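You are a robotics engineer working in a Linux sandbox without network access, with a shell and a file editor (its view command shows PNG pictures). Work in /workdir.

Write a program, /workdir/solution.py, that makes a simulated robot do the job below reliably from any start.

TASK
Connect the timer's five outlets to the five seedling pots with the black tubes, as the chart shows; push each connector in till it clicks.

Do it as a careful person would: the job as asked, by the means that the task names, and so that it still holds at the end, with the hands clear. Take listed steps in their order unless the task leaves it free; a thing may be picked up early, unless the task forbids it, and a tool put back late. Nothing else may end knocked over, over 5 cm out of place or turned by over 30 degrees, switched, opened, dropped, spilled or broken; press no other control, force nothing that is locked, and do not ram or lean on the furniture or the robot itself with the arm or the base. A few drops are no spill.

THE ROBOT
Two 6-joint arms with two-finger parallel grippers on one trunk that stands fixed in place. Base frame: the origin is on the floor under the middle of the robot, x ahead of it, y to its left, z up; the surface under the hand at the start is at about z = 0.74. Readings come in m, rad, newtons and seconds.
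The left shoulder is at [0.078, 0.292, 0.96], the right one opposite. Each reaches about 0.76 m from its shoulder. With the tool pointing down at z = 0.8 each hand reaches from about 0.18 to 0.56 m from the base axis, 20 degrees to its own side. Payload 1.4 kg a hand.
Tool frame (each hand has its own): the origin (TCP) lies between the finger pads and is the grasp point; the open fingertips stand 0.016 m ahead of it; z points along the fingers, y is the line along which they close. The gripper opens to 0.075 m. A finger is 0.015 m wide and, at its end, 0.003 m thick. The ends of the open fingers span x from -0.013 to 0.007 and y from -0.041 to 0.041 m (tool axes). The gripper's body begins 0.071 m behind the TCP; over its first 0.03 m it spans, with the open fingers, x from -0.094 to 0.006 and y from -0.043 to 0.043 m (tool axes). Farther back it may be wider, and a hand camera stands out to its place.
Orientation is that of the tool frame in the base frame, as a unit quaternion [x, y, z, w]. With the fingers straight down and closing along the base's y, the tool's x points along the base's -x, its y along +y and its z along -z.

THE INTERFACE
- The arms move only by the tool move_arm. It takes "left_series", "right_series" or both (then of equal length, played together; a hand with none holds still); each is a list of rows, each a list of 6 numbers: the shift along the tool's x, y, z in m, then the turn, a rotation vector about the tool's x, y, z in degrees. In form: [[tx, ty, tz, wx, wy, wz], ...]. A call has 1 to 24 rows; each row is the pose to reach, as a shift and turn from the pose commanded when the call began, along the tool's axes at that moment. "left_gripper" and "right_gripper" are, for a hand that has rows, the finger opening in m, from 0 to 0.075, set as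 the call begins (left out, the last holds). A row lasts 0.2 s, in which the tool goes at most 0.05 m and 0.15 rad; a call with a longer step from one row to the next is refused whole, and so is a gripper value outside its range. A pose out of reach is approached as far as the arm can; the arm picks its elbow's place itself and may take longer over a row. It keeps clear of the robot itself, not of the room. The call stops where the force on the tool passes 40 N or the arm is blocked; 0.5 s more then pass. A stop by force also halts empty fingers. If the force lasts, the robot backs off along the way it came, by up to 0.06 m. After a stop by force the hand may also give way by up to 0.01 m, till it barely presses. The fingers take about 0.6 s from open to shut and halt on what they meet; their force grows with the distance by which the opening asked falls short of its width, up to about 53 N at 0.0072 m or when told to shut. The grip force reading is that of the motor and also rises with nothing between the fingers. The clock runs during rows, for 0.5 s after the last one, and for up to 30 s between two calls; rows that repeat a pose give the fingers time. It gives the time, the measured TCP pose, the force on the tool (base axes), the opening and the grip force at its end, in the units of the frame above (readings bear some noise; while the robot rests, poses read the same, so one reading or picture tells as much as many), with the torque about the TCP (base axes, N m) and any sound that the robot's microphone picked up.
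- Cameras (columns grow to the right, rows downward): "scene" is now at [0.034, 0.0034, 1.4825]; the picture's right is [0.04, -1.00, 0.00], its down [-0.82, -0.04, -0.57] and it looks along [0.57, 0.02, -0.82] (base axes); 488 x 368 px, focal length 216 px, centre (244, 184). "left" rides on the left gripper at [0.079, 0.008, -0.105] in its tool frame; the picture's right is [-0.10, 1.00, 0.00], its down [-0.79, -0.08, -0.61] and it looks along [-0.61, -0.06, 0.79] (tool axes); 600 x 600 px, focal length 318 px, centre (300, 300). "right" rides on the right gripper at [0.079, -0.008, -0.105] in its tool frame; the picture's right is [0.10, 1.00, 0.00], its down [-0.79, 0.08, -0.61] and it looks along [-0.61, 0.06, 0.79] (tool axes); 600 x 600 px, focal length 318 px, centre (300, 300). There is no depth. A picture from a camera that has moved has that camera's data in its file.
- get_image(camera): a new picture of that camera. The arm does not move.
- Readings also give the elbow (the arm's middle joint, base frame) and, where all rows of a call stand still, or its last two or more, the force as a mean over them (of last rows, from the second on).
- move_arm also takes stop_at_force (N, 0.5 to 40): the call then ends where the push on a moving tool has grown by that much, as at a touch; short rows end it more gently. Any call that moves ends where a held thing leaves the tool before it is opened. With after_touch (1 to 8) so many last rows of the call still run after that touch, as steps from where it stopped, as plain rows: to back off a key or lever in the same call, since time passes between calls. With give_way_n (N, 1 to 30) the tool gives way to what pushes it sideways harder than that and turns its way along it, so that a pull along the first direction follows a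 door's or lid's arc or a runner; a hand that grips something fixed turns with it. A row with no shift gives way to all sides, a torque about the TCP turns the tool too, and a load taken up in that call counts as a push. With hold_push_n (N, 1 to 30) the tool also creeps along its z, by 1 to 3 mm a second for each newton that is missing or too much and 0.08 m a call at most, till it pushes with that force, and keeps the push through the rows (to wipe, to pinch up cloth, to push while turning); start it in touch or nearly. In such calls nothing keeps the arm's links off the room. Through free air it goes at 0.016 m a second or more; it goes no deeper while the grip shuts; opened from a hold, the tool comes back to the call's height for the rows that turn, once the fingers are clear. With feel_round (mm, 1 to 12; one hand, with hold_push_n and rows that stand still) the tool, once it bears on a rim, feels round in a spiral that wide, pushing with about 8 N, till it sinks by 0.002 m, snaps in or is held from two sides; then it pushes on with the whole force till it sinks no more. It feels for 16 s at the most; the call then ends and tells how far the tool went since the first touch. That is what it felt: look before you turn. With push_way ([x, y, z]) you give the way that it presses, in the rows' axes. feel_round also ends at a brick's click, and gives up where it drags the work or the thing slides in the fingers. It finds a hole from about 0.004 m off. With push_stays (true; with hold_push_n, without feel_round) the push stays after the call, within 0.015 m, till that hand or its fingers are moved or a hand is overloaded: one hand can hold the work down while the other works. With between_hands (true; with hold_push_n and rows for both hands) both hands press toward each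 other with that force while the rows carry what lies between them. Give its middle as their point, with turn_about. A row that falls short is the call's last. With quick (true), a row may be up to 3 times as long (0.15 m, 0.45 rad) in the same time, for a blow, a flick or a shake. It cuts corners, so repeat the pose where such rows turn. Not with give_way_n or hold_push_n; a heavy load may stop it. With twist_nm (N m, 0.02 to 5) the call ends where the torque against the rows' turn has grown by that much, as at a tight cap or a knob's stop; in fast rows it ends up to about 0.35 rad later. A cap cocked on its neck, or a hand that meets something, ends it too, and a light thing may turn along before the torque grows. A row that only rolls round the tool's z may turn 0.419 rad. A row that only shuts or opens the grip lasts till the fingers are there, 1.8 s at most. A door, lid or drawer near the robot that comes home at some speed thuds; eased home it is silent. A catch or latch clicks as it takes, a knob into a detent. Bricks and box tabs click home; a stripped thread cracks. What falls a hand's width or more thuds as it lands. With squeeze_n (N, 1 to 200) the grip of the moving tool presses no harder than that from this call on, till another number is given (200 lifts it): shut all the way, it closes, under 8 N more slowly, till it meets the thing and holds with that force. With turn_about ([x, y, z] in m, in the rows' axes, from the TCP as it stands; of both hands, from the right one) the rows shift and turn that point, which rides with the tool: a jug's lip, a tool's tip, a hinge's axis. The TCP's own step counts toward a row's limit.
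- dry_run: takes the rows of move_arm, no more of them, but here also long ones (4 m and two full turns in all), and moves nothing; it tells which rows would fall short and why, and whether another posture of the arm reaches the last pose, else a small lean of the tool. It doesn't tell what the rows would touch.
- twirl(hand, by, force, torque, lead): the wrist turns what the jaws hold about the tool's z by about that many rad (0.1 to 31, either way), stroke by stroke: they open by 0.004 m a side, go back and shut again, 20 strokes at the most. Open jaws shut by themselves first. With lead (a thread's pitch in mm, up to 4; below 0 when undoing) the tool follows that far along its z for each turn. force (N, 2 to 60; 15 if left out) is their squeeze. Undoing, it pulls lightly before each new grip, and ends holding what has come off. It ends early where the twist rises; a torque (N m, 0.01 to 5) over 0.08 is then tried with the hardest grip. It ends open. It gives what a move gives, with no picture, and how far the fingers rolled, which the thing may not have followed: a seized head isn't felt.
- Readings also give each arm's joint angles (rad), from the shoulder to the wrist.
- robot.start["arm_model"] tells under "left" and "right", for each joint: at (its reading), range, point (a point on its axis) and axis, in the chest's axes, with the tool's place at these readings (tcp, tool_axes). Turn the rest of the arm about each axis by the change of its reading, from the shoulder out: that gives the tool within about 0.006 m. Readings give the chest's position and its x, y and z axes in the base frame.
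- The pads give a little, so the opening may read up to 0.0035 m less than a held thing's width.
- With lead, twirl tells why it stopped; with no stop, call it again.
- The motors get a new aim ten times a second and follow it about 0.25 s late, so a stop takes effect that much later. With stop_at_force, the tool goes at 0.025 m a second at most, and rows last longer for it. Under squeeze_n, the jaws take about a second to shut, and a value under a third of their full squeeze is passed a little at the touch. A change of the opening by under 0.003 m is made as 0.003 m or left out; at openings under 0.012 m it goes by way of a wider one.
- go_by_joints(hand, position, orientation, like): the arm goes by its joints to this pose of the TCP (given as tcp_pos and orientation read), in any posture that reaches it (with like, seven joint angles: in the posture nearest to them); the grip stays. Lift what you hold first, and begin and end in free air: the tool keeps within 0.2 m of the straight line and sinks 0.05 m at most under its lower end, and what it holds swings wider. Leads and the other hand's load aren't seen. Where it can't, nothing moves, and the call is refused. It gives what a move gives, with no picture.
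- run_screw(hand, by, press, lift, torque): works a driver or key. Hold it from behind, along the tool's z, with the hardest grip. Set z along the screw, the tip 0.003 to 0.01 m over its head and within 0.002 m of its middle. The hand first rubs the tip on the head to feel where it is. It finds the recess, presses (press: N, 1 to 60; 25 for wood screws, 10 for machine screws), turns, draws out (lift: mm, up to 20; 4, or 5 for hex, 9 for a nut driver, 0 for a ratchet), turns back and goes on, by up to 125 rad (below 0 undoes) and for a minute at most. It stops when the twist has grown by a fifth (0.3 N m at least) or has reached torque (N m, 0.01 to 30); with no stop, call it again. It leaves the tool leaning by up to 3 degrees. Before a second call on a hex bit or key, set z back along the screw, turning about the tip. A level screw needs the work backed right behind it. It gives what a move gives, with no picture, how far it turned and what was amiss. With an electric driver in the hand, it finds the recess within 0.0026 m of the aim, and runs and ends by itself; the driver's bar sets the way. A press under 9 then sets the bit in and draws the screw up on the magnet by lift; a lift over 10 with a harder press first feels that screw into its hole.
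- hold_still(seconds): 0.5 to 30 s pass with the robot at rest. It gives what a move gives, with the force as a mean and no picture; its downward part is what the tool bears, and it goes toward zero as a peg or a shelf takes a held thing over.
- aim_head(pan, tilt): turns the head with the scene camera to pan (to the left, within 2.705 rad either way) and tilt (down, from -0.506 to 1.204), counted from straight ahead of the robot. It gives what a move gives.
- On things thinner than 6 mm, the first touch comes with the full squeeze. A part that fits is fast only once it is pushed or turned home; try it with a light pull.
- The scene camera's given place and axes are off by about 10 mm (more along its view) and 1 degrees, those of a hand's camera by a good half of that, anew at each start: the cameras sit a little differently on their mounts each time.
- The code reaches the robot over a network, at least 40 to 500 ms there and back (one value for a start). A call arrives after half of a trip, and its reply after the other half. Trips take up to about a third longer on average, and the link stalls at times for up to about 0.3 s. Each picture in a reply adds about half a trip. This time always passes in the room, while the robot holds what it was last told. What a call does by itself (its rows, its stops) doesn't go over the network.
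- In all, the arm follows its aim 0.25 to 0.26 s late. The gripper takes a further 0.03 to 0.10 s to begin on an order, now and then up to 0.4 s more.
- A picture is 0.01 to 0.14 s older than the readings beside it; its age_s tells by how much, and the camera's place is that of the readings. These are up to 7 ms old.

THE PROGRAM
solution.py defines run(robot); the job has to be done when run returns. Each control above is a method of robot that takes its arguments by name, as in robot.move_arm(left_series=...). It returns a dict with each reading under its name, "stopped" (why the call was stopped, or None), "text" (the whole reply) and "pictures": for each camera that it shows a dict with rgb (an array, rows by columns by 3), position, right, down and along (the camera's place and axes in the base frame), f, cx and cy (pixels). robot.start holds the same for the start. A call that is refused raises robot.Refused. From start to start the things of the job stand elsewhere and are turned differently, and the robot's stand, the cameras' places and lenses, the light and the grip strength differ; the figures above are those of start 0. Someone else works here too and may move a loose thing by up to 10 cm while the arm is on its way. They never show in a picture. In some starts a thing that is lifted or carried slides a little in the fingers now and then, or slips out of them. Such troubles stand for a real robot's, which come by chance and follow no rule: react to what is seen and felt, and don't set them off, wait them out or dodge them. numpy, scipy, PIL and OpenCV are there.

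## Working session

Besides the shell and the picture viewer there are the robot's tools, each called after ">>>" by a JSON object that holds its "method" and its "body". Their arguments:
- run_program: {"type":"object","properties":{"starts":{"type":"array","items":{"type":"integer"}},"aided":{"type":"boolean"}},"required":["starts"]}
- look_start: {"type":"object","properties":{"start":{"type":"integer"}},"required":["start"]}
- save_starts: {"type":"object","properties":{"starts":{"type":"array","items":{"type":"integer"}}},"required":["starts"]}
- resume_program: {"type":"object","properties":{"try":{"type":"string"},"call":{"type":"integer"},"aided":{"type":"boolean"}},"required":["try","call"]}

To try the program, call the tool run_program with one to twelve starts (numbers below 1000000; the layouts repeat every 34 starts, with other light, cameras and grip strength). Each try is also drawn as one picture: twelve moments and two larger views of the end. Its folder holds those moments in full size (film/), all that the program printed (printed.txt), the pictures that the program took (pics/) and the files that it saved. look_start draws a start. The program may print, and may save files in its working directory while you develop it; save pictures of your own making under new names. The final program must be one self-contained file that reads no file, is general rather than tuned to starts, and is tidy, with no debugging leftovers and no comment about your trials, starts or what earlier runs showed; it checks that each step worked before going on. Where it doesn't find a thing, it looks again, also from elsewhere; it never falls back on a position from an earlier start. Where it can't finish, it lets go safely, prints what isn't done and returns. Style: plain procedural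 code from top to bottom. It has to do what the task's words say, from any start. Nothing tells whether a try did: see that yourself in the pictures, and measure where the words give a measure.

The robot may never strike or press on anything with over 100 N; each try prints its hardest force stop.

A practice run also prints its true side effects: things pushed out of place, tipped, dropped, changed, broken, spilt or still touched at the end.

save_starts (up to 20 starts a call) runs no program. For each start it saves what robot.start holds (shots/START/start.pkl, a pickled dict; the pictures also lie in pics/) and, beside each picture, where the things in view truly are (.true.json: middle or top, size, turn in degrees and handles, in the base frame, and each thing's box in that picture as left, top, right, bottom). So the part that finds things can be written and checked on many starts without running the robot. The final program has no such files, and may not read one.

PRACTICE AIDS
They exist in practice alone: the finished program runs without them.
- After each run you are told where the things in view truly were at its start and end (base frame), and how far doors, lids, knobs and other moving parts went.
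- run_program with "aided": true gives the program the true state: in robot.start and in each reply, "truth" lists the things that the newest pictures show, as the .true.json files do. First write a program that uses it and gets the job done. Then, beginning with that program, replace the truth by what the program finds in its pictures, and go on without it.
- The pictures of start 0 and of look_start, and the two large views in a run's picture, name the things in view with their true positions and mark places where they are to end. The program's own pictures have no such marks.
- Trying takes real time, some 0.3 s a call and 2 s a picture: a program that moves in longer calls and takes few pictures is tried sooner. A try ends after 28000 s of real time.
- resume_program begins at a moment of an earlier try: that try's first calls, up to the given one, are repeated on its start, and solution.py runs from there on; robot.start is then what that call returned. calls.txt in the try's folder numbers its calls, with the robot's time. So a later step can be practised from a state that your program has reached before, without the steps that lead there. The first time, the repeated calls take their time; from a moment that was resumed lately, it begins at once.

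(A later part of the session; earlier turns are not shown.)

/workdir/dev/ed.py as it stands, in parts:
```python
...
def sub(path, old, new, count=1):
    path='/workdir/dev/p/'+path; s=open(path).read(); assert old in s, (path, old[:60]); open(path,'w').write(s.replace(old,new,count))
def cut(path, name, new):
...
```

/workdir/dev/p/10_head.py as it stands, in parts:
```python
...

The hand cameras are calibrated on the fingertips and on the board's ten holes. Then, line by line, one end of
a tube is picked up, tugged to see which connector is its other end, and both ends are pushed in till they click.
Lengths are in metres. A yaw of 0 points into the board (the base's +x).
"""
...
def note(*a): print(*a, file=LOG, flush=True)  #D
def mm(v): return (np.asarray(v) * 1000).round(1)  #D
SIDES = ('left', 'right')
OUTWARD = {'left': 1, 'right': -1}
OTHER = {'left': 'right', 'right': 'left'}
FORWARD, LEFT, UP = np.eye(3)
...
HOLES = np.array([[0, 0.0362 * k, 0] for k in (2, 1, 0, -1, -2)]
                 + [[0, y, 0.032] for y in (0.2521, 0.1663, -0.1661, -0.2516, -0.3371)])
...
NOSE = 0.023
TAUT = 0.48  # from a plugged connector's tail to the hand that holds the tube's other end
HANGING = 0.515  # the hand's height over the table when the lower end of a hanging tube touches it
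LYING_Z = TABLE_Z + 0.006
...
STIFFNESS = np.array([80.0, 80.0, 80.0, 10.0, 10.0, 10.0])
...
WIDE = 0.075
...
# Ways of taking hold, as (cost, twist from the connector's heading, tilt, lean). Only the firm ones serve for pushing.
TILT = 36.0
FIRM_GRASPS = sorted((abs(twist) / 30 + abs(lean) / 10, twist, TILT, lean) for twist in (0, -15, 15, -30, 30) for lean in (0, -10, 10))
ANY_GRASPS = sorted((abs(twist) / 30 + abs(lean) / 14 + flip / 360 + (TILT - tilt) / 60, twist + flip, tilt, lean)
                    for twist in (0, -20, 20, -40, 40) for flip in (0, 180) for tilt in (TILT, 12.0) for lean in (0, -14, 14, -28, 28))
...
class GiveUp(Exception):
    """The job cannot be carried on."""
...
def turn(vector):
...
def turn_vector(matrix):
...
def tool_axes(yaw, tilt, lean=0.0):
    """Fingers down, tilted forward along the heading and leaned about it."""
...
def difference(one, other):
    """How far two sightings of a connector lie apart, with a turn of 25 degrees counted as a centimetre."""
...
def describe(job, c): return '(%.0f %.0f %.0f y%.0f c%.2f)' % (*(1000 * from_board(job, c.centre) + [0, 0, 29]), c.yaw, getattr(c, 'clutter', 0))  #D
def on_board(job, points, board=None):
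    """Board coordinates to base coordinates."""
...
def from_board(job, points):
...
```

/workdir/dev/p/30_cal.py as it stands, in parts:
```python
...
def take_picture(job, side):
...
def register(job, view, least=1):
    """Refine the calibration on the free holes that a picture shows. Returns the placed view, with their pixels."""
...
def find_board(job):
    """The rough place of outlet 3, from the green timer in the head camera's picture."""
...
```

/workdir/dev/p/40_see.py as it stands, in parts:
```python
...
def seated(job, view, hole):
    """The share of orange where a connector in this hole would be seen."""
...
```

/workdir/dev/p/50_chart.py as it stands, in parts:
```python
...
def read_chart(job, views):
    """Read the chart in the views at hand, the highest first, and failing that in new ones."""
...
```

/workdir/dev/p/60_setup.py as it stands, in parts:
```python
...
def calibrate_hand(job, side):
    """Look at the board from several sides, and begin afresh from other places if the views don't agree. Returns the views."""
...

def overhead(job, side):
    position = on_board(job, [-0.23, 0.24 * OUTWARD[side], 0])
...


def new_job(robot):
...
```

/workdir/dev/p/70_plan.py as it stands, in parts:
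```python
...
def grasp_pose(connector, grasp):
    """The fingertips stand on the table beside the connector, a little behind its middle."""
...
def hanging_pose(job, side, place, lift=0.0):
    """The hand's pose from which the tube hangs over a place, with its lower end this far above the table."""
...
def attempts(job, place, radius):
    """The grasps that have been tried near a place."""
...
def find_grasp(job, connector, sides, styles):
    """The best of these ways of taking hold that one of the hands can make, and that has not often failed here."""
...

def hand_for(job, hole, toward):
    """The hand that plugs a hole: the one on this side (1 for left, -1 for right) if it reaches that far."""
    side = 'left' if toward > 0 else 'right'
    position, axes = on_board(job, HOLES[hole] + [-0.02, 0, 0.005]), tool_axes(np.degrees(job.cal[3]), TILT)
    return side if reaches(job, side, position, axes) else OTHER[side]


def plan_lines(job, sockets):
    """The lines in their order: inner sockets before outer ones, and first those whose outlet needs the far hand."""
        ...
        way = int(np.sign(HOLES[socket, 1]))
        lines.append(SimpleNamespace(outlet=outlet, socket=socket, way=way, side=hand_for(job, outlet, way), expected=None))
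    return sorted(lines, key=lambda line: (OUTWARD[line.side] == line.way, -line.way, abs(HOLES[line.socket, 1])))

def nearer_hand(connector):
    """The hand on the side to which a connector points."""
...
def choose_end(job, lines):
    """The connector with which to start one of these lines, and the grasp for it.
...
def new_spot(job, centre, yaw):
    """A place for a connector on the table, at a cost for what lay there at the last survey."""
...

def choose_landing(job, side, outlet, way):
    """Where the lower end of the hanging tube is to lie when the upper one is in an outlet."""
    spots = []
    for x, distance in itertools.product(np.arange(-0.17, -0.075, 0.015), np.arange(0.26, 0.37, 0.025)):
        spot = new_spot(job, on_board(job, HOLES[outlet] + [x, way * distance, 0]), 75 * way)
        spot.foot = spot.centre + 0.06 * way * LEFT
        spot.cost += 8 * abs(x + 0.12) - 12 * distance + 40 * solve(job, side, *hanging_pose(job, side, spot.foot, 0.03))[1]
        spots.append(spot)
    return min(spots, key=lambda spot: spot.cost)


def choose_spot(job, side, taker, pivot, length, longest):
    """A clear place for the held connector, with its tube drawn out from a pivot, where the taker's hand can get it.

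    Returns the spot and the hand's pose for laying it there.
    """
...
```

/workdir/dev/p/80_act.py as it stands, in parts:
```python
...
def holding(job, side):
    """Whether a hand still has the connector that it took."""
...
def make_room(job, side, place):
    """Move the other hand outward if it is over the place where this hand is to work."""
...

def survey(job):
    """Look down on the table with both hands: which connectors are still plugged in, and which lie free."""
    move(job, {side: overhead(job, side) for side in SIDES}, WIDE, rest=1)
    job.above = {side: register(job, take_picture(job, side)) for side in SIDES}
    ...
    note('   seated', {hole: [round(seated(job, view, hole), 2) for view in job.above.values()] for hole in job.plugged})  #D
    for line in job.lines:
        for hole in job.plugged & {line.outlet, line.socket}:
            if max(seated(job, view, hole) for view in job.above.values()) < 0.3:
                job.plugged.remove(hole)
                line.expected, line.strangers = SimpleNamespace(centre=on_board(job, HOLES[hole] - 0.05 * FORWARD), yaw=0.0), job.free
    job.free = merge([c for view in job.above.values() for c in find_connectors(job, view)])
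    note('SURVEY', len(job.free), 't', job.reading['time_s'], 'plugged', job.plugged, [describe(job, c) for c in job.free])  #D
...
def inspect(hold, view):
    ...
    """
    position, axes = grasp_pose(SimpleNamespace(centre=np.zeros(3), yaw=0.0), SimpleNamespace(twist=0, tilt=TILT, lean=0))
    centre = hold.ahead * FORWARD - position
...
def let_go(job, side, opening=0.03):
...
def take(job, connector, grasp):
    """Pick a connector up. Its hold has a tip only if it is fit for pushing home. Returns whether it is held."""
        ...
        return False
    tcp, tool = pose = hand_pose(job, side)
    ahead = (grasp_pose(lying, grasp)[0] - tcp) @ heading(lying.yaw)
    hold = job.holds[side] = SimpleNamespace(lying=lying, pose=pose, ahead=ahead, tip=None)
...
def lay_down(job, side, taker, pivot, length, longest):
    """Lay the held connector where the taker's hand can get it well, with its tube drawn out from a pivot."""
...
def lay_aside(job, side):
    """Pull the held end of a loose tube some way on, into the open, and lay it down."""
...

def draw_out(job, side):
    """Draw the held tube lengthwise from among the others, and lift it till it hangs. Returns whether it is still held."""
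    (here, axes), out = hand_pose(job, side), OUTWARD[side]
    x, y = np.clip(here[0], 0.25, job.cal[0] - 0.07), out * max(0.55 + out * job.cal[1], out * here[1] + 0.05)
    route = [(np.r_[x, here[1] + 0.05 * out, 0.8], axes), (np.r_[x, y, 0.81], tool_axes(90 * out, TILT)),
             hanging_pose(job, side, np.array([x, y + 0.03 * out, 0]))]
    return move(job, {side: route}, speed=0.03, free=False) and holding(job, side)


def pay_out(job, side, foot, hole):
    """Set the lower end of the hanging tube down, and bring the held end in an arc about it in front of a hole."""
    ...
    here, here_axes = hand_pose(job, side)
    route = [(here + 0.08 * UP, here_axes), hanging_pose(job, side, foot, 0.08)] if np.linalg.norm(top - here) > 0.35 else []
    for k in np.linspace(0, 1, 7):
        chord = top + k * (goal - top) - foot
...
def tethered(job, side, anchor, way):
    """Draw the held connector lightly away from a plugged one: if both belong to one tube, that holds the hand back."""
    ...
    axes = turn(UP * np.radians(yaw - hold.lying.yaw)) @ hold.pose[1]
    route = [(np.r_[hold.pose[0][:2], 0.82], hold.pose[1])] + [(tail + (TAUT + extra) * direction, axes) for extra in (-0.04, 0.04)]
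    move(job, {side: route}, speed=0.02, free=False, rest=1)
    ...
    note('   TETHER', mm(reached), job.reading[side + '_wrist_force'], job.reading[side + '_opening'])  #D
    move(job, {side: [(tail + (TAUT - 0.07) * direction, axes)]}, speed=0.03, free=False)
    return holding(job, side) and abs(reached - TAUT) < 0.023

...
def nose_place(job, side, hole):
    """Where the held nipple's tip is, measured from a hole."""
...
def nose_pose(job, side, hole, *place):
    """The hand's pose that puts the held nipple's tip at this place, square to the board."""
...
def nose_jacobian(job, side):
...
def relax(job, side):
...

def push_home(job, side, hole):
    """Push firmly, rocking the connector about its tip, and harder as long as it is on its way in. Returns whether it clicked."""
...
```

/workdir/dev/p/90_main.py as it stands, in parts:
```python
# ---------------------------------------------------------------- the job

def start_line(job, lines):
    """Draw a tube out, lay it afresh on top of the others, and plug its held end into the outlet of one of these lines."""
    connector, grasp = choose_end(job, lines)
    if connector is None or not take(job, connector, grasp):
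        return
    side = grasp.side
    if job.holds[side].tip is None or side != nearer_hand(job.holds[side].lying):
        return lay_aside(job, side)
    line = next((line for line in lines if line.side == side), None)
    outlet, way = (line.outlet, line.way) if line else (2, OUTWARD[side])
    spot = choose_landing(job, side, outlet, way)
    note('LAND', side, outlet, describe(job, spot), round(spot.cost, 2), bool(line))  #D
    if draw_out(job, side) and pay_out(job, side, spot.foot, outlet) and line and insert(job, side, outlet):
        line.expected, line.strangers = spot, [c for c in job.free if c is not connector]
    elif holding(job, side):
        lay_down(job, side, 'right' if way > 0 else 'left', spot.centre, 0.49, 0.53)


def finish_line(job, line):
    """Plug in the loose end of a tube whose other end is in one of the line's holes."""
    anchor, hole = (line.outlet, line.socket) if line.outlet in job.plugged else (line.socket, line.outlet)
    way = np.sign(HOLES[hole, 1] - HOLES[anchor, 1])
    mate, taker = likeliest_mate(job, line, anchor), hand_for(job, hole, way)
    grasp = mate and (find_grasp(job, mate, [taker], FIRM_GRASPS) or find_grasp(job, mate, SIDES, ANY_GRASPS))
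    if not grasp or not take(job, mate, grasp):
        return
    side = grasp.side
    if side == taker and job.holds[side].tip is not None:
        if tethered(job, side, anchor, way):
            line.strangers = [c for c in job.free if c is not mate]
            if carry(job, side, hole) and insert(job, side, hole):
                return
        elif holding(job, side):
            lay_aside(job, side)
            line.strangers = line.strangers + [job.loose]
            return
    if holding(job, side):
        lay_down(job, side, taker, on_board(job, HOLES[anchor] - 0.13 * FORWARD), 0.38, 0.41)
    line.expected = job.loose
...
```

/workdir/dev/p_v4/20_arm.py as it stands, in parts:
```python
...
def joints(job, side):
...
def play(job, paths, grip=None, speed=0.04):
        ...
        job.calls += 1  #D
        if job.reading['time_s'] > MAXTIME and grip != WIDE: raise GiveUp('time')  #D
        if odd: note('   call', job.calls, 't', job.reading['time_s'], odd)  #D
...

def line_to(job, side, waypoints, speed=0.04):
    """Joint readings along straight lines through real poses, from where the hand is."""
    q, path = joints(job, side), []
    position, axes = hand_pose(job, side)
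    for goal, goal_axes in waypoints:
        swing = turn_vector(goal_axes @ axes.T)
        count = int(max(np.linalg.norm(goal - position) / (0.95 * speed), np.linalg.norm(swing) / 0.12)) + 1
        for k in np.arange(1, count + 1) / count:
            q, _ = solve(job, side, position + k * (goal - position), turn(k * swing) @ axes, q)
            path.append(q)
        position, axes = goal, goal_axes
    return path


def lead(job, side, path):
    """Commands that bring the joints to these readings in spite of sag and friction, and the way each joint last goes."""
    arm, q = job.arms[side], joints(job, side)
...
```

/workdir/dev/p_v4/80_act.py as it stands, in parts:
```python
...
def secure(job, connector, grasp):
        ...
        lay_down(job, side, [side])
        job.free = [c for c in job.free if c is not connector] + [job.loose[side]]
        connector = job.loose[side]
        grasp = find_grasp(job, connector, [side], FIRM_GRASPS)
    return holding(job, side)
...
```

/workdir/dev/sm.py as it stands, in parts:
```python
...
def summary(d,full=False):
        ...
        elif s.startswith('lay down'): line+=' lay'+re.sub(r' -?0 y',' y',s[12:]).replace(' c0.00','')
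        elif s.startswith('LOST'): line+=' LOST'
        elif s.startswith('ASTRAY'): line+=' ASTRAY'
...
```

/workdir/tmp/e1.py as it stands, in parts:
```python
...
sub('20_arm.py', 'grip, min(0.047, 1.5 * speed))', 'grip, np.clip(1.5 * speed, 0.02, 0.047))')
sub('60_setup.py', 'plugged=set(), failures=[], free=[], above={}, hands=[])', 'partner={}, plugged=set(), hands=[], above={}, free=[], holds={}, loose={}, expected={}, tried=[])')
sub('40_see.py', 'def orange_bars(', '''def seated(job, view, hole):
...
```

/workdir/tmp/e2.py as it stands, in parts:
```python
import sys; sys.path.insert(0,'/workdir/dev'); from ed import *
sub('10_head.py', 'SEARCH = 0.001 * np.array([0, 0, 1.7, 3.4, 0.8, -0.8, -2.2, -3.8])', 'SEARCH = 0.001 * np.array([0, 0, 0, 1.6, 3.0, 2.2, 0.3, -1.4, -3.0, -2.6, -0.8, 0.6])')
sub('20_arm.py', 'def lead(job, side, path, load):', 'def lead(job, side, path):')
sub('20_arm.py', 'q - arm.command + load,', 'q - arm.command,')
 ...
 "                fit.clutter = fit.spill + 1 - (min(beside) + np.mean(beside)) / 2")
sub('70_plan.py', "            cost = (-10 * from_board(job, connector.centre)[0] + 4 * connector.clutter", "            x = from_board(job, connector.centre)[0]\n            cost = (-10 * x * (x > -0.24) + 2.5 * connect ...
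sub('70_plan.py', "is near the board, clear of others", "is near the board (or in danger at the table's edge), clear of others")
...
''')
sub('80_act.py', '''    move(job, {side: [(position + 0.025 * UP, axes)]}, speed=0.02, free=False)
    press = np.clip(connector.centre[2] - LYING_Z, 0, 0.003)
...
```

```bash
cd /workdir; cat > tmp/elb.py <<'E'
import sys; sys.path.insert(0,'/workdir/tmp')
from reach import *
B=pickle.load(open('/workdir/tmp/boards.pkl','rb'))
job=mkjob(0)
for n in sorted(B,key=lambda n:(B[n][1].round(2),B[n][0])):
    job.cal[:4]=B[n]; row=[]
    for h in range(10):
        p,a=S.on_board(job,S.HOLES[h]+[-0.02,0,0.005]),S.tool_axes(0,S.TILT)
        e=[]
        for s in S.SIDES:
            q,m=S.solve(job,s,p,a); e.append('%.2f'%q[2] if m<0.002 else '--')
        row.append('/'.join(e))
    print(n,job.cal[:2].round(2),' '.join(row[:5]),'|',' '.join(r.split('/')[k>=2] for k,r in enumerate(row[5:])))
E
python3 tmp/elb.py
```

```text
22 [ 0.51 -0.08] 1.42/1.49 1.23/1.63 0.99/1.75 0.60/1.85 --/1.94 | 1.95 1.74 2.04 2.05 1.97
5 [ 0.51 -0.07] 1.48/1.44 1.30/1.59 1.08/1.72 0.76/1.82 --/1.91 | 1.97 1.78 2.03 2.06 1.98
2 [ 0.45 -0.06] 1.79/1.65 1.63/1.80 1.46/1.93 1.24/2.05 0.96/2.14 | 2.25 2.07 2.29 2.33 2.27
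21 [ 0.46 -0.06] 1.74/1.63 1.58/1.78 1.40/1.91 1.17/2.03 0.87/2.12 | 2.21 2.03 2.26 2.30 2.23
11 [ 0.52 -0.06] 1.47/1.40 1.30/1.55 1.08/1.68 0.77/1.79 --/1.88 | 1.96 1.77 2.01 2.04 1.97
10 [ 0.43 -0.05] 1.88/1.71 1.73/1.86 1.55/1.99 1.35/2.11 1.10/2.21 | 2.34 2.16 2.36 2.42 2.35
19 [ 0.49 -0.03] 1.73/1.34 1.59/1.52 1.42/1.67 1.22/1.79 0.96/1.90 | 2.11 1.97 2.07 2.15 2.12
31 [ 0.47 -0.02] 1.87/1.42 1.74/1.60 1.59/1.75 1.40/1.89 1.18/2.00 | 2.25 2.11 2.18 2.27 2.26
4 [ 0.53 -0.02] 1.57/1.05 1.42/1.27 1.25/1.44 1.03/1.58 0.70/1.69 | 1.93 1.80 1.87 1.96 1.94
9 [ 0.45 -0.01] 1.96/1.41 1.83/1.59 1.69/1.75 1.52/1.89 1.32/2.01 | 2.31 2.18 2.21 2.32 2.32
32 [ 0.5  -0.01] 1.75/1.20 1.62/1.40 1.46/1.57 1.27/1.70 1.04/1.82 | 2.09 1.97 2.01 2.11 2.10
17 [ 0.51 -0.01] 1.72/1.13 1.59/1.34 1.44/1.51 1.25/1.65 1.01/1.77 | 2.06 1.94 1.97 2.07 2.07
8 [ 0.53 -0.01] 1.59/1.00 1.46/1.23 1.29/1.40 1.08/1.55 0.79/1.67 | 1.94 1.82 1.86 1.95 1.95
15 [ 0.46 -0.  ] 1.96/1.37 1.83/1.56 1.69/1.72 1.52/1.86 1.32/1.98 | 2.30 2.18 2.19 2.30 2.30
7 [ 0.49 -0.  ] 1.83/1.21 1.70/1.42 1.55/1.59 1.38/1.73 1.16/1.85 | 2.15 2.04 2.05 2.16 2.16
23 [ 0.54 -0.  ] 1.60/0.90 1.47/1.16 1.31/1.35 1.11/1.50 0.83/1.62 | 1.92 1.81 1.83 1.93 1.93
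20 [0.48 0.03] 1.96/1.03 1.85/1.28 1.72/1.48 1.57/1.64 1.39/1.78 | 2.21 2.13 2.02 2.17 2.21
13 [0.45 0.04] 2.09/1.12 1.99/1.36 1.86/1.56 1.72/1.72 1.56/1.86 | 2.33 2.26 2.12 2.28 2.33
25 [0.47 0.04] 2.03/1.04 1.92/1.29 1.80/1.49 1.66/1.66 1.49/1.80 | 2.26 2.19 2.05 2.21 2.26
26 [0.51 0.04] 1.89/0.69 1.79/1.04 1.67/1.28 1.53/1.46 1.36/1.61 | 2.10 2.04 1.88 2.04 2.10
14 [0.45 0.08] 2.23/0.66 2.14/1.05 2.04/1.31 1.92/1.51 1.78/1.69 | 2.34 2.33 2.00 2.22 2.33
0 [0.53 0.08] 1.86/-- 1.78/0.45 1.68/0.87 1.55/1.14 1.41/1.34 | 1.98 1.96 1.67 1.87 1.97
16 [0.57 0.08] 1.65/-- 1.57/-- 1.46/0.45 1.33/0.82 1.16/1.08 | 1.77 1.76 1.45 1.66 1.76
28 [0.57 0.08] 1.64/-- 1.55/-- 1.45/-- 1.32/0.74 1.16/1.02 | 1.74 1.74 1.41 1.63 1.74
6 [0.49 0.09] 2.08/-- 2.00/0.78 1.90/1.10 1.79/1.33 1.65/1.52 | 2.18 2.18 1.84 2.06 2.17
3 [0.53 0.1 ] 1.91/-- 1.84/-- 1.74/0.74 1.63/1.06 1.50/1.28 | 1.99 1.99 1.64 1.86 1.98
27 [0.54 0.1 ] 1.84/-- 1.77/-- 1.67/0.45 1.56/0.91 1.43/1.16 | 1.90 1.92 1.54 1.77 1.90
30 [0.5  0.12] 2.07/-- 2.01/-- 1.93/0.62 1.83/1.01 1.72/1.25 | 2.08 2.12 1.65 1.91 2.06
24 [0.46 0.13] 2.28/-- 2.22/0.45 2.14/0.90 2.04/1.20 1.93/1.42 | 2.26 2.32 1.81 2.08 2.25
29 [0.54 0.13] 1.88/-- 1.82/-- 1.75/-- 1.65/0.60 1.53/0.97 | 1.88 1.92 1.44 1.71 1.87
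18 [0.55 0.13] 1.83/-- 1.77/-- 1.69/-- 1.60/0.45 1.48/0.84 | 1.81 1.86 1.35 1.64 1.80
33 [0.55 0.13] 1.83/-- 1.77/-- 1.69/-- 1.60/0.45 1.48/0.84 | 1.81 1.86 1.35 1.64 1.80
12 [0.55 0.14] 1.87/-- 1.82/-- 1.75/-- 1.65/0.45 1.54/0.87 | 1.85 1.90 1.38 1.67 1.84
```

```bash
cd /workdir; grep -h -A8 '^   mate' runs/023_*/log.txt | grep -E '^   (mate|TETHER)' | sed -E "s/ c0.00//; s/ -?[01] y/ y/g; s/ c[0-9.]+//g; s/'//g; s/\[.*\] 0\.[0-9]+//" | cut -c1-150 | paste -sd' ' | sed 's/   mate/\nmate/g' | tr -s ' ' | cut -c1-170
```

```text
mate (-126 -288 y-75) [(-0.025, (-111 -350 y-73)), (0.032, (-96 -281 y-85)), (0.051, (-173 -293 y-90))] TETHER 498.6 
mate (-155 324 y75) [(-0.019, (-88 345 y74)), (0.04, (-120 322 y93)), (0.094, (-165 215 y77))] TETHER 498.7 
mate (-125 396 y75) [(-0.06, (-130 423 y69)), (0.156, (-174 216 y88)), (0.18, (-146 229 y95))] TETHER 495.9 
mate (-140 -360 y-75) [(-0.064, (-128 -381 y-79)), (0.073, (-173 -291 y-84)), (0.639, (-173 216 y87))] TETHER 499.8 
mate (-95 -382 y-75) [(-0.018, (-114 -448 y-65))] TETHER 494.8 
mate (-156 -288 y-75) [(-0.054, (-129 -294 y-54)), (0.067, (-113 -335 y-91)), (0.106, (-131 -194 y-104))] TETHER 499.1 
mate (-80 324 y75) [(-0.025, (-28 341 y49)), (0.028, (-171 315 y104)), (0.04, (-111 296 y90))] TETHER 496.6 
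mate (-125 396 y75) [(-0.043, (-166 419 y76)), (0.104, (-111 297 y89)), (0.253, (-42 163 y93))] TETHER 494.1 
mate (-50 252 61 y0) [(-0.029, (-55 305 y18)), (0.065, (-115 367 y57)), (0.324, (-85 -123 y-94))] TETHER 522.7 
mate (-50 252 61 y0) [(0.125, (-92 440 y55)), (0.128, (-194 375 y73)), (0.313, (-89 -111 y-94))] TETHER 519.5 
mate (-50 252 61 y0) [(0.139, (-128 455 y28))] TETHER 521.5 
mate (-50 252 61 y0) [] 
mate (-50 252 61 y0) [] 
mate (-50 252 61 y0) [] 
mate (-50 252 61 y0) [] 
mate (-50 252 61 y0) [] 
mate (-50 252 61 y0) [] 
mate (-50 252 61 y0) [] 
mate (-50 252 61 y0) [] 
mate (-50 252 61 y0) [] 
mate (-50 252 61 y0) [] 
mate (-50 252 61 y0) [] 
mate (-50 252 61 y0) [] 
mate (-50 252 61 y0) [] 
mate (-50 252 61 y0) [] 
mate (-50 252 61 y0) [] 
mate (-50 252 61 y0) [] 
mate (-50 252 61 y0) [] 
mate (-50 252 61 y0) [] 
mate (-50 252 61 y0) [] 
mate (-50 252 61 y0) [] 
mate (-50 252 61 y0) [] 
mate (-50 252 61 y0) [] 
mate (-50 252 61 y0) [] 
mate (-50 252 61 y0) [] 
mate (-50 252 61 y0) [] 
mate (-50 252 61 y0) [] 
mate (-110 324 y75) [(-0.061, (-105 348 y64)), (0.027, (-151 338 y87)), (0.085, (-112 244 y92))] TETHER 500.8 
mate (-125 396 y75) [(-0.051, (-158 417 y76)), (0.122, (-204 256 y81)), (0.156, (-22 285 y89))] TETHER 499.3 
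mate (-125 -288 y-75) [(-0.062, (-129 -314 y-80)), (0.038, (-151 -244 y-78)), (0.124, (-26 -222 y-90))] TETHER 497.1 
mate (-125 -360 y-75) [(-0.06, (-143 -380 y-68)), (0.176, (-26 -222 y-91)), (0.718, (-20 285 y90))] TETHER 496.5 
mate (-170 -382 y-75) [(-0.009, (-133 -451 y-66))] TETHER 491.9 
mate (-126 324 y75) [(-0.072, (-118 339 y72)), (0.061, (-178 303 y92)), (0.157, (-40 197 y89))] TETHER 497.6 
mate (-125 396 y75) [(-0.063, (-132 419 y67)), (0.126, (-123 184 y66)), (0.222, (-40 197 y90))] TETHER 496.9 
mate (-96 -288 y-75) [(-0.067, (-98 -309 y-71)), (0.066, (-163 -303 y-73)), (0.068, (-131 -345 y-88))] TETHER 496.5 
mate (-95 -360 y-75) [(-0.041, (-136 -382 y-68)), (0.042, (-131 -345 y-88)), (0.544, (-140 162 y90))] 
mate (-92 -403 70 y-69) [(-0.019, (-141 -389 y-70)), (0.074, (-131 -345 y-87)), (0.581, (-140 162 y90))] TETHER 496.0 
mate (-95 -382 y-75) [(-0.002, (-139 -455 y-67))] TETHER 493.9 
mate (-125 324 y75) [(-0.057, (-97 335 y69)), (-0.047, (-84 329 y79)), (0.14, (-186 203 y91))] 
mate (-125 364 y88) [(-0.084, (-122 361 y84)), (-0.072, (-109 359 y87)), (0.17, (-20 228 y90))] 
mate (-125 364 y88) [(-0.062, (-120 364 y80)), (-0.057, (-96 359 y78)), (0.171, (-20 228 y89))] TETHER 496.8 
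mate (-125 396 y75) [(-0.05, (-159 414 y70)), (0.047, (-96 359 y79)), (0.194, (-224 139 y97))] TETHER 497.7 
mate (-125 -288 y-75) [(-0.067, (-136 -305 y-68)), (0.107, (-24 -279 y-92)), (0.147, (-106 -146 y-90))] TETHER 496.3 
mate (-50 -166 61 y0) [(0.122, (-118 16 y45)), (0.152, (-24 -279 y-92)), (0.427, (-19 228 y87))] 
mate (-134 -328 y-92) [(-0.036, (-127 -324 y22)), (0.12, (-24 -278 y-92)), (0.635, (-20 228 y89))] TETHER 525.9 
mate (-135 -327 y-92) [(0.635, (-20 229 y89))] 
mate (-82 287 y76) [(-0.036, (-129 283 y94)), (0.474, (-37 -211 y-83)), (0.574, (-16 -294 y-77))] 
mate (-82 287 y76) [(0.471, (-37 -210 y-79)), (0.509, (-38 -247 y-82)), (0.521, (-12 -309 y104))] 
mate (-82 287 y76) [(-0.038, (-121 315 y87)), (-0.016, (-126 278 y98)), (0.492, (-37 -210 y-81))] 
mate (-82 288 y76) [(-0.032, (-128 298 y102)), (0.492, (-37 -210 y-81))] 
mate (-82 288 y76) [(-0.04, (-119 290 y107)), (0.492, (-37 -209 y-82)), (0.558, (-12 -270 y-73))] 
mate (-82 288 y76) [(-0.021, (-119 289 y107)), (0.492, (-37 -209 y-82)), (0.564, (-11 -271 y-74))] 
mate (-50 -36 29 y0) [(0.073, (-44 -169 y-76)), (0.265, (-11 -271 y-74)), (0.335, (-181 325 y102))] TETHER 509.6 
mate (-50 -36 29 y0) [(0.229, (-95 -254 y-94)), (0.256, (-190 228 y119)), (0.265, (-11 -271 y-75))] TETHER 514.0 
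mate (-50 -36 29 y0) [(0.237, (-130 -254 y-82)), (0.258, (-165 249 y100)), (0.265, (-11 -271 y-75))] TETHER 512.5 
mate (-50 -36 29 y0) [(0.233, (-166 222 y101)), (0.26, (-94 -278 y-91)), (0.265, (-11 -271 y-75))] 
mate (-50 -36 29 y0) [(0.251, (-93 -276 y-89)), (0.255, (-164 225 y101)), (0.265, (-11 -271 y-75))] TETHER 514.2 
mate (-50 -36 29 y0) [(0.176, (-152 167 y96)), (0.264, (-11 -271 y-76))] 
mate (-50 36 29 y0) [(0.085, (-18 -64 y-176))] 
mate (-50 36 29 y0) [(0.085, (-18 -64 y-176))] 
mate (-50 36 29 y0) [(0.085, (-18 -64 y-175))] 
mate (-50 36 29 y0) [(0.085, (-18 -64 y-175))] 
mate (-50 36 29 y0) [(0.085, (-18 -63 y-175))] 
mate (-50 36 29 y0) [(0.085, (-18 -63 y-175))] 
mate (-50 36 29 y0) [(0.085, (-18 -64 y-175))] 
mate (-50 36 29 y0) [(0.086, (-18 -64 y-176))] 
mate (-50 36 29 y0) [(0.086, (-17 -64 y-175))] 
mate (-50 36 29 y0) [(0.086, (-17 -64 y-175))] 
mate (-50 36 29 y0) [(0.086, (-18 -64 y-176))] 
mate (-50 36 29 y0) [(0.085, (-18 -64 y-175))] 
mate (-50 36 29 y0) [(0.032, (-21 -13 y-162)), (0.036, (5 -13 y130)), (0.085, (-18 -64 y-175))] 
mate (-50 36 29 y0) [(0.032, (-21 -12 y-162)), (0.034, (3 -13 y129)), (0.085, (-18 -64 y-175))] 
mate (-50 36 29 y0) [(0.085, (-18 -64 y-176))] 
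mate (-50 36 29 y0) [(0.085, (-18 -64 y-176))] 
mate (-50 36 29 y0) [(0.085, (-18 -64 y-175))] 
mate (-50 36 29 y0) [(0.032, (-21 -13 y-162)), (0.034, (4 -13 y125)), (0.086, (-18 -64 y-176))] 
mate (-50 36 29 y0) [(0.031, (-22 -13 y-160)), (0.036, (4 -13 y130)), (0.086, (-18 -64 y-177))] 
mate (-50 36 29 y0) [(0.085, (-18 -63 y-175))] 
mate (-50 36 29 y0) [(0.085, (-17 -64 y-175))] 
mate (-50 36 29 y0) [(0.031, (-21 -12 y-161)), (0.034, (3 -13 y129)), (0.086, (-18 -64 y-176))] 
mate (-50 36 29 y0) [(0.085, (-18 -64 y-175))] 
mate (-50 36 29 y0) [(0.032, (-21 -12 y-162)), (0.036, (5 -13 y130)), (0.086, (-18 -64 y-175))] 
mate (-50 36 29 y0) [(0.085, (-18 -64 y-175))] 
mate (-50 36 29 y0) [(0.031, (-21 -12 y-161)), (0.034, (3 -13 y127)), (0.085, (-18 -63 y-175))] 
mate (-126 324 y75) [(-0.053, (-96 342 y80)), (0.073, (-139 234 y91)), (0.111, (-223 284 y90))] TETHER 497.2 
mate (-125 396 y75) [(-0.039, (-169 417 y82)), (0.167, (-139 234 y91)), (0.172, (-210 208 y94))] TETHER 496.1 
mate (-156 -263 y-75) [(-0.038, (-133 -307 y-69)), (0.008, (-117 -281 y-82)), (0.046, (-183 -299 y-88))] TETHER 496.3 
mate (-126 -360 y-75) [(-0.066, (-124 -380 y-65)), (0.08, (-116 -281 y-80)), (0.65, (-232 212 y107))] TETHER 495.1 
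mate (-95 -382 y-75) [(-0.021, (-95 -445 y-61))] TETHER 495.3 
```

```bash
cd /workdir; cp -r dev/p dev/p_v5; python3 - <<'E'
import sys; sys.path.insert(0,'/workdir/dev')
from ed import *
sub('10_head.py','''The hand cameras are calibrated on the fingertips and on the board's ten holes. Then, line by line, one end of
a tube is picked up, tugged to see which connector is its other end, and both ends are pushed in till they click.
''','''The hand cameras are calibrated on the fingertips and on the board's ten holes, and the chart's words are matched
with the pots' labels. Then, line by line, a tube is drawn out of the heap by one end, lifted till it hangs and laid
afresh towards its pot. The held end goes into the outlet. The other end is picked up, pulled lightly to make sure
that it belongs to the same tube, and goes into the pot's socket. A connector counts as plugged once it has clicked.

''')
sub('10_head.py',"TAUT = 0.48 ","TAUT = 0.495 ")
sub('10_head.py',"TILT = 36.0\n","TILT = 36.0\nPLAIN_GRASP = SimpleNamespace(twist=0, tilt=TILT, lean=0)\n")
cut('20_arm.py','line_to','''
def line_to(job, side, waypoints, speed=0.04):
    """Joint readings along straight lines through real poses. A wide swing goes the way round that the joints allow."""
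    q, path = joints(job, side), []
    position, axes = hand_pose(job, side)
    for goal, goal_axes in waypoints:
        swing = turn_vector(goal_axes @ axes.T)
        first, last = q, solve(job, side, goal, goal_axes)[0] if np.linalg.norm(swing) > 1.7 else None
        count = int(max(np.linalg.norm(goal - position) / (0.95 * speed), np.linalg.norm(swing) / 0.12)) + 1
        for k in np.arange(1, count + 1) / count:
            between = turn(k * swing) @ axes if last is None else calibrated(job.arms[side], job.cal, first + k * (last - first))[1]
            q, _ = solve(job, side, position + k * (goal - position), between, q)
            path.append(q)
        position, axes = goal, goal_axes
    return path
''')
sub('20_arm.py',"if job.reading['time_s'] > MAXTIME and grip != WIDE: raise GiveUp('time')  #D","pass  #D")
sub('20_arm.py',"        pass  #D\n","")
cut('60_setup.py','overhead','''
def overhead(job, side, look):
    """The way to one of the places from which a hand looks down on its half of the table."""
    x, y, z = ((-0.23, 0.24, 1.02), (-0.26, 0.38, 1.0), (-0.19, 0.15, 1.05), (-0.28, 0.26, 1.07))[look % 4]
    position = on_board(job, [x, y * OUTWARD[side], 0])
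    return transit(job, side, np.array([max(position[0], 0.23), position[1], z]), tool_axes(0, 12), 0.92)
''')
cut('70_plan.py','hand_for','''
def hand_for(job, hole, toward):
    """The hand that plugs a hole: the one on this side (1 for left, -1 for right), unless it would have to stretch its elbow."""
    side = 'left' if toward > 0 else 'right'
    position, axes = on_board(job, HOLES[hole] + [-0.02, 0, 0.005]), tool_axes(np.degrees(job.cal[3]), TILT)
    bend = {hand: solve(job, hand, position, axes)[0][2] for hand in SIDES}
    return side if bend[side] >= min(0.85, bend[OTHER[side]]) else OTHER[side]
''')
sub('70_plan.py',"side=hand_for(job, outlet, way), expected=None))","side=hand_for(job, outlet, way)))")
cut('70_plan.py','choose_landing','''
def choose_landing(job, side, outlet, way):
    """Where the lower end of the hanging tube will lie once the upper one is in an outlet, and its foot, where it is set down.

    The foot keeps away from anything dark, such as a gap in the table, in which the nipple would catch.
    """
    spots = []
    for x, farther in itertools.product(np.arange(-0.155, -0.1, 0.015), np.arange(-0.06, 0.05, 0.02)):
        spot = new_spot(job, on_board(job, HOLES[outlet] + [x, way * 0.38, 0]), 75 * way)
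        spot.foot = spot.centre + farther * way * LEFT
        spot.cost += sum(0.7 * new_spot(job, spot.foot + aside * LEFT, 0).cost for aside in (-0.025, 0.025))
        spot.cost += 8 * abs(x + 0.13) - 15 * farther + 60 * solve(job, side, *hanging_pose(job, side, spot.foot, 0.03))[1]
        spots.append(spot)
    return min(spots, key=lambda spot: spot.cost)
''')
cut('70_plan.py','likeliest_mate','''
def likeliest_mate(job, line):
    """The free connector that lies near where a line's loose end is expected and was not there before, if there is one."""
    def cost(connector):
        novelty = min([0.03] + [difference(connector, old) for old in line.strangers])
        return difference(connector, line.expected) - 3 * novelty + 0.02 * len(attempts(job, connector.centre, 0.01))

    candidates = [c for c in job.free if np.linalg.norm(c.centre - on_board(job, HOLES[line.outlet])) < TAUT + 0.03]
    note('   mate', describe(job, line.expected), sorted((round(float(cost(c)), 3), describe(job, c)) for c in candidates)[:3])  #D
    return min((c for c in candidates if cost(c) < 0.08), key=cost, default=None)
''')
sub('80_act.py',"def survey(job):","def survey(job, look):")
sub('80_act.py',"overhead(job, side) for","overhead(job, side, look) for")
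sub('80_act.py','''    for line in job.lines:
        for hole in job.plugged & {line.outlet, line.socket}:
            if max(seated(job, view, hole) for view in job.above.values()) < 0.3:
                job.plugged.remove(hole)
                line.expected, line.strangers = SimpleNamespace(centre=on_board(job, HOLES[hole] - 0.05 * FORWARD), yaw=0.0), job.free
''','''    for line in job.lines:
        for hole in job.plugged & {line.outlet, line.socket}:
            if look % 4 == 0 and max(seated(job, view, hole) for view in job.above.values()) < 0.3:
                job.plugged.remove(hole)
                line.patience = 0
''')
sub('80_act.py',"SimpleNamespace(twist=0, tilt=TILT, lean=0))","PLAIN_GRASP)")
sub('80_act.py','''    tcp, tool = pose = hand_pose(job, side)
    ahead =''','''    job.free = [c for c in job.free if c is not connector]
    tcp, tool = pose = hand_pose(job, side)
    ahead =''')
cut('80_act.py','draw_out','''
def draw_out(job, side):
    """Draw the held tube lengthwise from among the others, and lift it till it hangs. Returns whether it is still held."""
    (here, axes), out = hand_pose(job, side), OUTWARD[side]
    x, y = np.clip(here[0], 0.25, job.cal[0] - 0.07), out * max(0.55 + out * job.cal[1], out * here[1] + 0.05)
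    over_plugs = any(out * (HOLES[hole, 1] - from_board(job, here)[1]) > -0.03 for hole in job.plugged)
    first, height = (np.r_[x, here[1] - 0.01 * out, 0.855], 0.86) if over_plugs else (np.r_[x, here[1] + 0.05 * out, 0.8], 0.81)
    route = [(first, axes), (np.r_[x, y, height], tool_axes(90 * out, TILT)), hanging_pose(job, side, np.array([x, y + 0.03 * out, 0]), 0.04)]
    return move(job, {side: route}, speed=0.03, free=False) and holding(job, side)
''')
sub('80_act.py','''    route = [(here + 0.08 * UP, here_axes), hanging_pose(job, side, foot, 0.08)] if np.linalg.norm(top - here) > 0.35 else []
''','''    lift = 0.08 if np.linalg.norm(top - here) > 0.35 else 0.04
    route = [(here + (lift - 0.04) * UP, here_axes), hanging_pose(job, side, foot, lift)]
''')
sub('80_act.py',"for extra in (-0.04, 0.04)]","for extra in (-0.05, 0.035)]")
sub('80_act.py',"(TAUT - 0.07) * direction","(TAUT - 0.085) * direction")
sub('80_act.py',"abs(reached - TAUT) < 0.023","abs(reached - TAUT) < 0.018")
cut('80_act.py','push_home','''
def one_newton(job, side):
    """How far the joints' command has to lie beyond their place for each newton that the nose pushes into the board."""
    jacobian = nose_jacobian(job, side)
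    return np.linalg.solve(jacobian, np.r_[0.0006 * FORWARD, 0, 0, 0]) + jacobian[0] / STIFFNESS


def push_home(job, side, hole):
    """Push firmly, rocking the connector about its tip, and harder as long as it is on its way in. Returns whether it clicked."""
    start, jacobian, newton = nose_place(job, side, hole), nose_jacobian(job, side), one_newton(job, side)
    rest = solve(job, side, *nose_pose(job, side, hole, *start), joints(job, side))[0] - job.arms[side].lag.mean(0)
    rocking = [np.linalg.solve(jacobian, 0.05 * np.array([0, 0, 0, 0, np.cos(a), np.sin(a)])) for a in np.arange(6) * np.pi / 3]
    job.heard = ''
    for force in (16, 19, 24):
        path = [rest + force * newton + rock for rock in rocking] + [rest + force * newton, rest + 4 * newton]
        done, shift = play(job, {side: path}, speed=0.03), nose_place(job, side, hole) - start
        note('   push', force, mm(shift), job.heard, job.reading[side + '_opening'], done)  #D
        if 'snap' in job.heard or not done or np.linalg.norm(shift[1:]) > 0.005 or not 0.0017 < shift[0] < 0.012:
            break
    return 'snap' in job.heard
''')
open('/workdir/dev/p/80_act.py','a').write('''def unplug(job, side, hole):
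    """Take hold of a plugged connector and pull it out. Returns whether it is free and held."""
    def plugged_pose(drop=0.0):
        connector = SimpleNamespace(centre=on_board(job, HOLES[hole] + [-0.014, 0, -drop]), yaw=np.degrees(job.cal[3]))
        return connector, grasp_pose(connector, PLAIN_GRASP)

    note('UNPLUG', side, hole, 'call', job.calls)  #D
    position, axes = plugged_pose()[1]
    make_room(job, side, position)
    move(job, {side: transit(job, side, position + [-0.025, 0, 0.05], axes)}, 0.025, rest=1)
    register(job, take_picture(job, side))
    position, axes = plugged_pose()[1]
    arrived = move(job, {side: [(position + [-0.012, 0, 0.022], axes)]}, speed=0.02, free=False)
    arrived = arrived and all(steer(job, side, position + height * np.array([-0.4, 0, 1]), axes) for height in (0.012, 0.005, 0.001, 0))
    if arrived and set_grip(job, side, 0.0) > 0.009:
        note('   grip', job.reading[side + '_opening'], 'at', mm(hand_pose(job, side)[0] - position))  #D
        lying, pose = plugged_pose(job.cal[2] + HOLES[hole, 2] - LYING_Z)
        ahead = (position - hand_pose(job, side)[0])[0]
        job.holds[side] = SimpleNamespace(lying=lying, pose=pose, ahead=ahead, tip=(on_board(job, HOLES[hole] + 0.009 * FORWARD) - position) @ axes)
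        rest, newton = joints(job, side) - job.arms[side].lag.mean(0), one_newton(job, side)
        for force in (10, 16, 22, 28):
            play(job, {side: [rest - force * newton] * 2}, speed=0.02)
            note('   pull', force, mm(nose_place(job, side, hole)), job.reading[side + '_opening'])  #D
            if nose_place(job, side, hole)[0] < -0.003 and holding(job, side):
                job.plugged.remove(hole)
                return move(job, {side: [(position + [-0.045, 0, 0.02], axes)]}, speed=0.02, free=False) and holding(job, side)
        relax(job, side)
    let_go(job, side, 0.025)
    return False


''')
open('/workdir/dev/p/90_main.py','w').write('''# ---------------------------------------------------------------- the job

def lay_line(job, side, lines):
    """Draw the held tube out, lay it afresh on top of the others, and plug the held end into the outlet of one of these lines."""
    line = next((line for line in lines if line.side == side), None)
    outlet, way = (line.outlet, line.way) if line else (2, OUTWARD[side])
    spot = choose_landing(job, side, outlet, way)
    note('LAND', side, outlet, describe(job, spot), mm(from_board(job, spot.foot)[1]), bool(line))  #D
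    if draw_out(job, side) and pay_out(job, side, spot.foot, outlet) and line and insert(job, side, outlet):
        line.expected, line.strangers, line.patience = spot, job.free, 5
    elif holding(job, side):
        lay_down(job, side, 'right' if way > 0 else 'left', spot.centre, 0.49, 0.53)


def start_line(job, lines):
    """Begin one of these lines with a loose tube. Returns whether there was a connector to try."""
    connector, grasp = choose_end(job, lines)
    if connector is not None and take(job, connector, grasp):
        hold = job.holds[grasp.side]
        if hold.tip is not None and grasp.side == nearer_hand(hold.lying):
            lay_line(job, grasp.side, lines)
        else:
            lay_aside(job, grasp.side)
    return connector is not None


def finish_line(job, line):
    """Plug the loose end of a line's tube into its socket. Returns whether there was a connector to try."""
    mate, taker = likeliest_mate(job, line), hand_for(job, line.socket, line.way)
    grasp = mate and (find_grasp(job, mate, [taker], FIRM_GRASPS) or find_grasp(job, mate, SIDES, ANY_GRASPS))
    line.patience -= 1 if grasp else 2
    if not grasp or not take(job, mate, grasp):
        return bool(grasp)
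    side = grasp.side
    if side == taker and job.holds[side].tip is not None:
        if tethered(job, side, line.outlet, line.way):
            line.strangers = job.free
            if carry(job, side, line.socket) and insert(job, side, line.socket):
                return True
        elif holding(job, side):
            lay_aside(job, side)
            line.strangers, line.patience = line.strangers + [job.loose], line.patience - 2
            return True
    if holding(job, side):
        lay_down(job, side, taker, on_board(job, HOLES[line.outlet] - 0.13 * FORWARD), 0.38, 0.41)
    line.expected = job.loose
    return True


def restart_line(job, line):
    """The loose end of a line's tube is lost or can't be used: pull the other end out, and lay the tube afresh."""
    hole = line.outlet if line.outlet in job.plugged else line.socket
    side = hand_for(job, hole, line.way)
    if unplug(job, side, hole):
        lay_line(job, side, [line])
    elif holding(job, side):
        lay_aside(job, side)
    return hole not in job.plugged or line.patience > 0


def plugged_ends(job, line):
    return len(job.plugged & {line.outlet, line.socket})


def connect_all(job):
    """Look, take the next step, and look again, till all lines are seen to be plugged in at both ends."""
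    fruitless = 0
    for _ in range(45):
        survey(job, fruitless)
        begun = [line for line in job.lines if plugged_ends(job, line) == 1]
        waiting = [line for line in job.lines if plugged_ends(job, line) == 0]
        if not begun and not waiting:
            return
        if job.reading['time_s'] > MAXTIME: raise GiveUp('time')  #D
        if begun:
            acted = finish_line(job, begun[0]) if begun[0].patience > 0 else restart_line(job, begun[0])
        else:
            acted = start_line(job, waiting)
        fruitless = 0 if acted else fruitless + 1
        if fruitless > 4:
            raise GiveUp('no further connector could be found and grasped')
    raise GiveUp('too many attempts have failed')


def run(robot):
    job = new_job(robot)
    try:
        move(job, {side: parking(job, side) for side in SIDES}, WIDE)
        job.cal[:4] = find_board(job)
        views = []
        for side in SIDES:
            views += calibrate_hand(job, side)
            move(job, {side: parking(job, side)})
        job.lines = plan_lines(job, read_chart(job, views))
        note('LINES', [(l.outlet, l.socket, l.side) for l in job.lines], job.cal[:4])  #D
        connect_all(job)
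        print('All five outlets are connected as the chart shows.')
    except (GiveUp, robot.Refused) as reason:
        done = {line.outlet for line in job.lines if plugged_ends(job, line) == 2}
        print('Not connected: outlet', ', '.join(str(k + 1) for k in range(5) if k not in done), '-', reason)
        for side in list(job.holds):
            lay_aside(job, side)
    except Exception:  #D
        note(traceback.format_exc()); print(traceback.format_exc()[-600:])  #D
    print('plugged', len(job.plugged), 'time', job.reading['time_s'])  #D
    move(job, {side: parking(job, side) for side in SIDES}, WIDE)
MAXTIME = 1200  #D
''')
E
python3 dev/build.py; python3 tmp/lint.py; tail -c 200 dev/p/80_act.py; grep -h seated runs/023_*/log.txt | python3 -c "
import sys,re
v=[]
for l in sys.stdin:
    for m in re.finditer(r'(\d): \[(?:np.float\d+\()?([\d.]+)\)?, (?:np.float\d+\()?([\d.]+)',l): v.append((round(max(float(m[2]),float(m[3])),2),m[1]))
print(sorted(v)[:30])"
```

```text
1316 lines
unused local run None
unused top set()
longest 148
               return move(job, {side: [(position + [-0.045, 0, 0.02], axes)]}, speed=0.02, free=False) and holding(job, side)
        relax(job, side)
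    let_go(job, side, 0.025)
    return False


[(0.0, '0'), (0.0, '1'), (0.0, '3'), (0.0, '5'), (0.12, '6'), (0.21, '7'), (0.59, '7'), (0.97, '9'), (0.98, '9'), (1.0, '0'), (1.0, '0'), (1.0, '0'), (1.0, '0'), (1.0, '0'), (1.0, '0'), (1.0, '0'), (1.0, '0'), (1.0, '0'), (1.0, '0'), (1.0, '0'), (1.0, '0'), (1.0, '0'), (1.0, '0'), (1.0, '0'), (1.0, '0'), (1.0, '0'), (1.0, '0'), (1.0, '0'), (1.0, '0'), (1.0, '0')]
```

```bash
cd /workdir; python3 - <<'E'
import sys; sys.path.insert(0,'/workdir/dev')
from ed import *
sub('70_plan.py',"side=hand_for(job, outlet, way)))","side=hand_for(job, outlet, way), patience=0))")
sub('90_main.py',"        if begun:\n","        if begun and begun[0].outlet in FORCE: FORCE.remove(begun[0].outlet); begun[0].patience = 0  #D\n        if begun:\n")
sub('90_main.py',"MAXTIME = 1200  #D\n","MAXTIME = 1200; FORCE = {0, 3, 4} if os.getcwd().endswith('start1') else set()  #D\n")
E
sed -i "s/        elif s.startswith('LOST')/        elif s.startswith('pull'): line+=' pull'+s.split()[1]\n        elif l.startswith('CHART'): pass\n        elif s.startswith('LOST')/" dev/sm.py
python3 dev/build.py
```

```text
1317 lines
```

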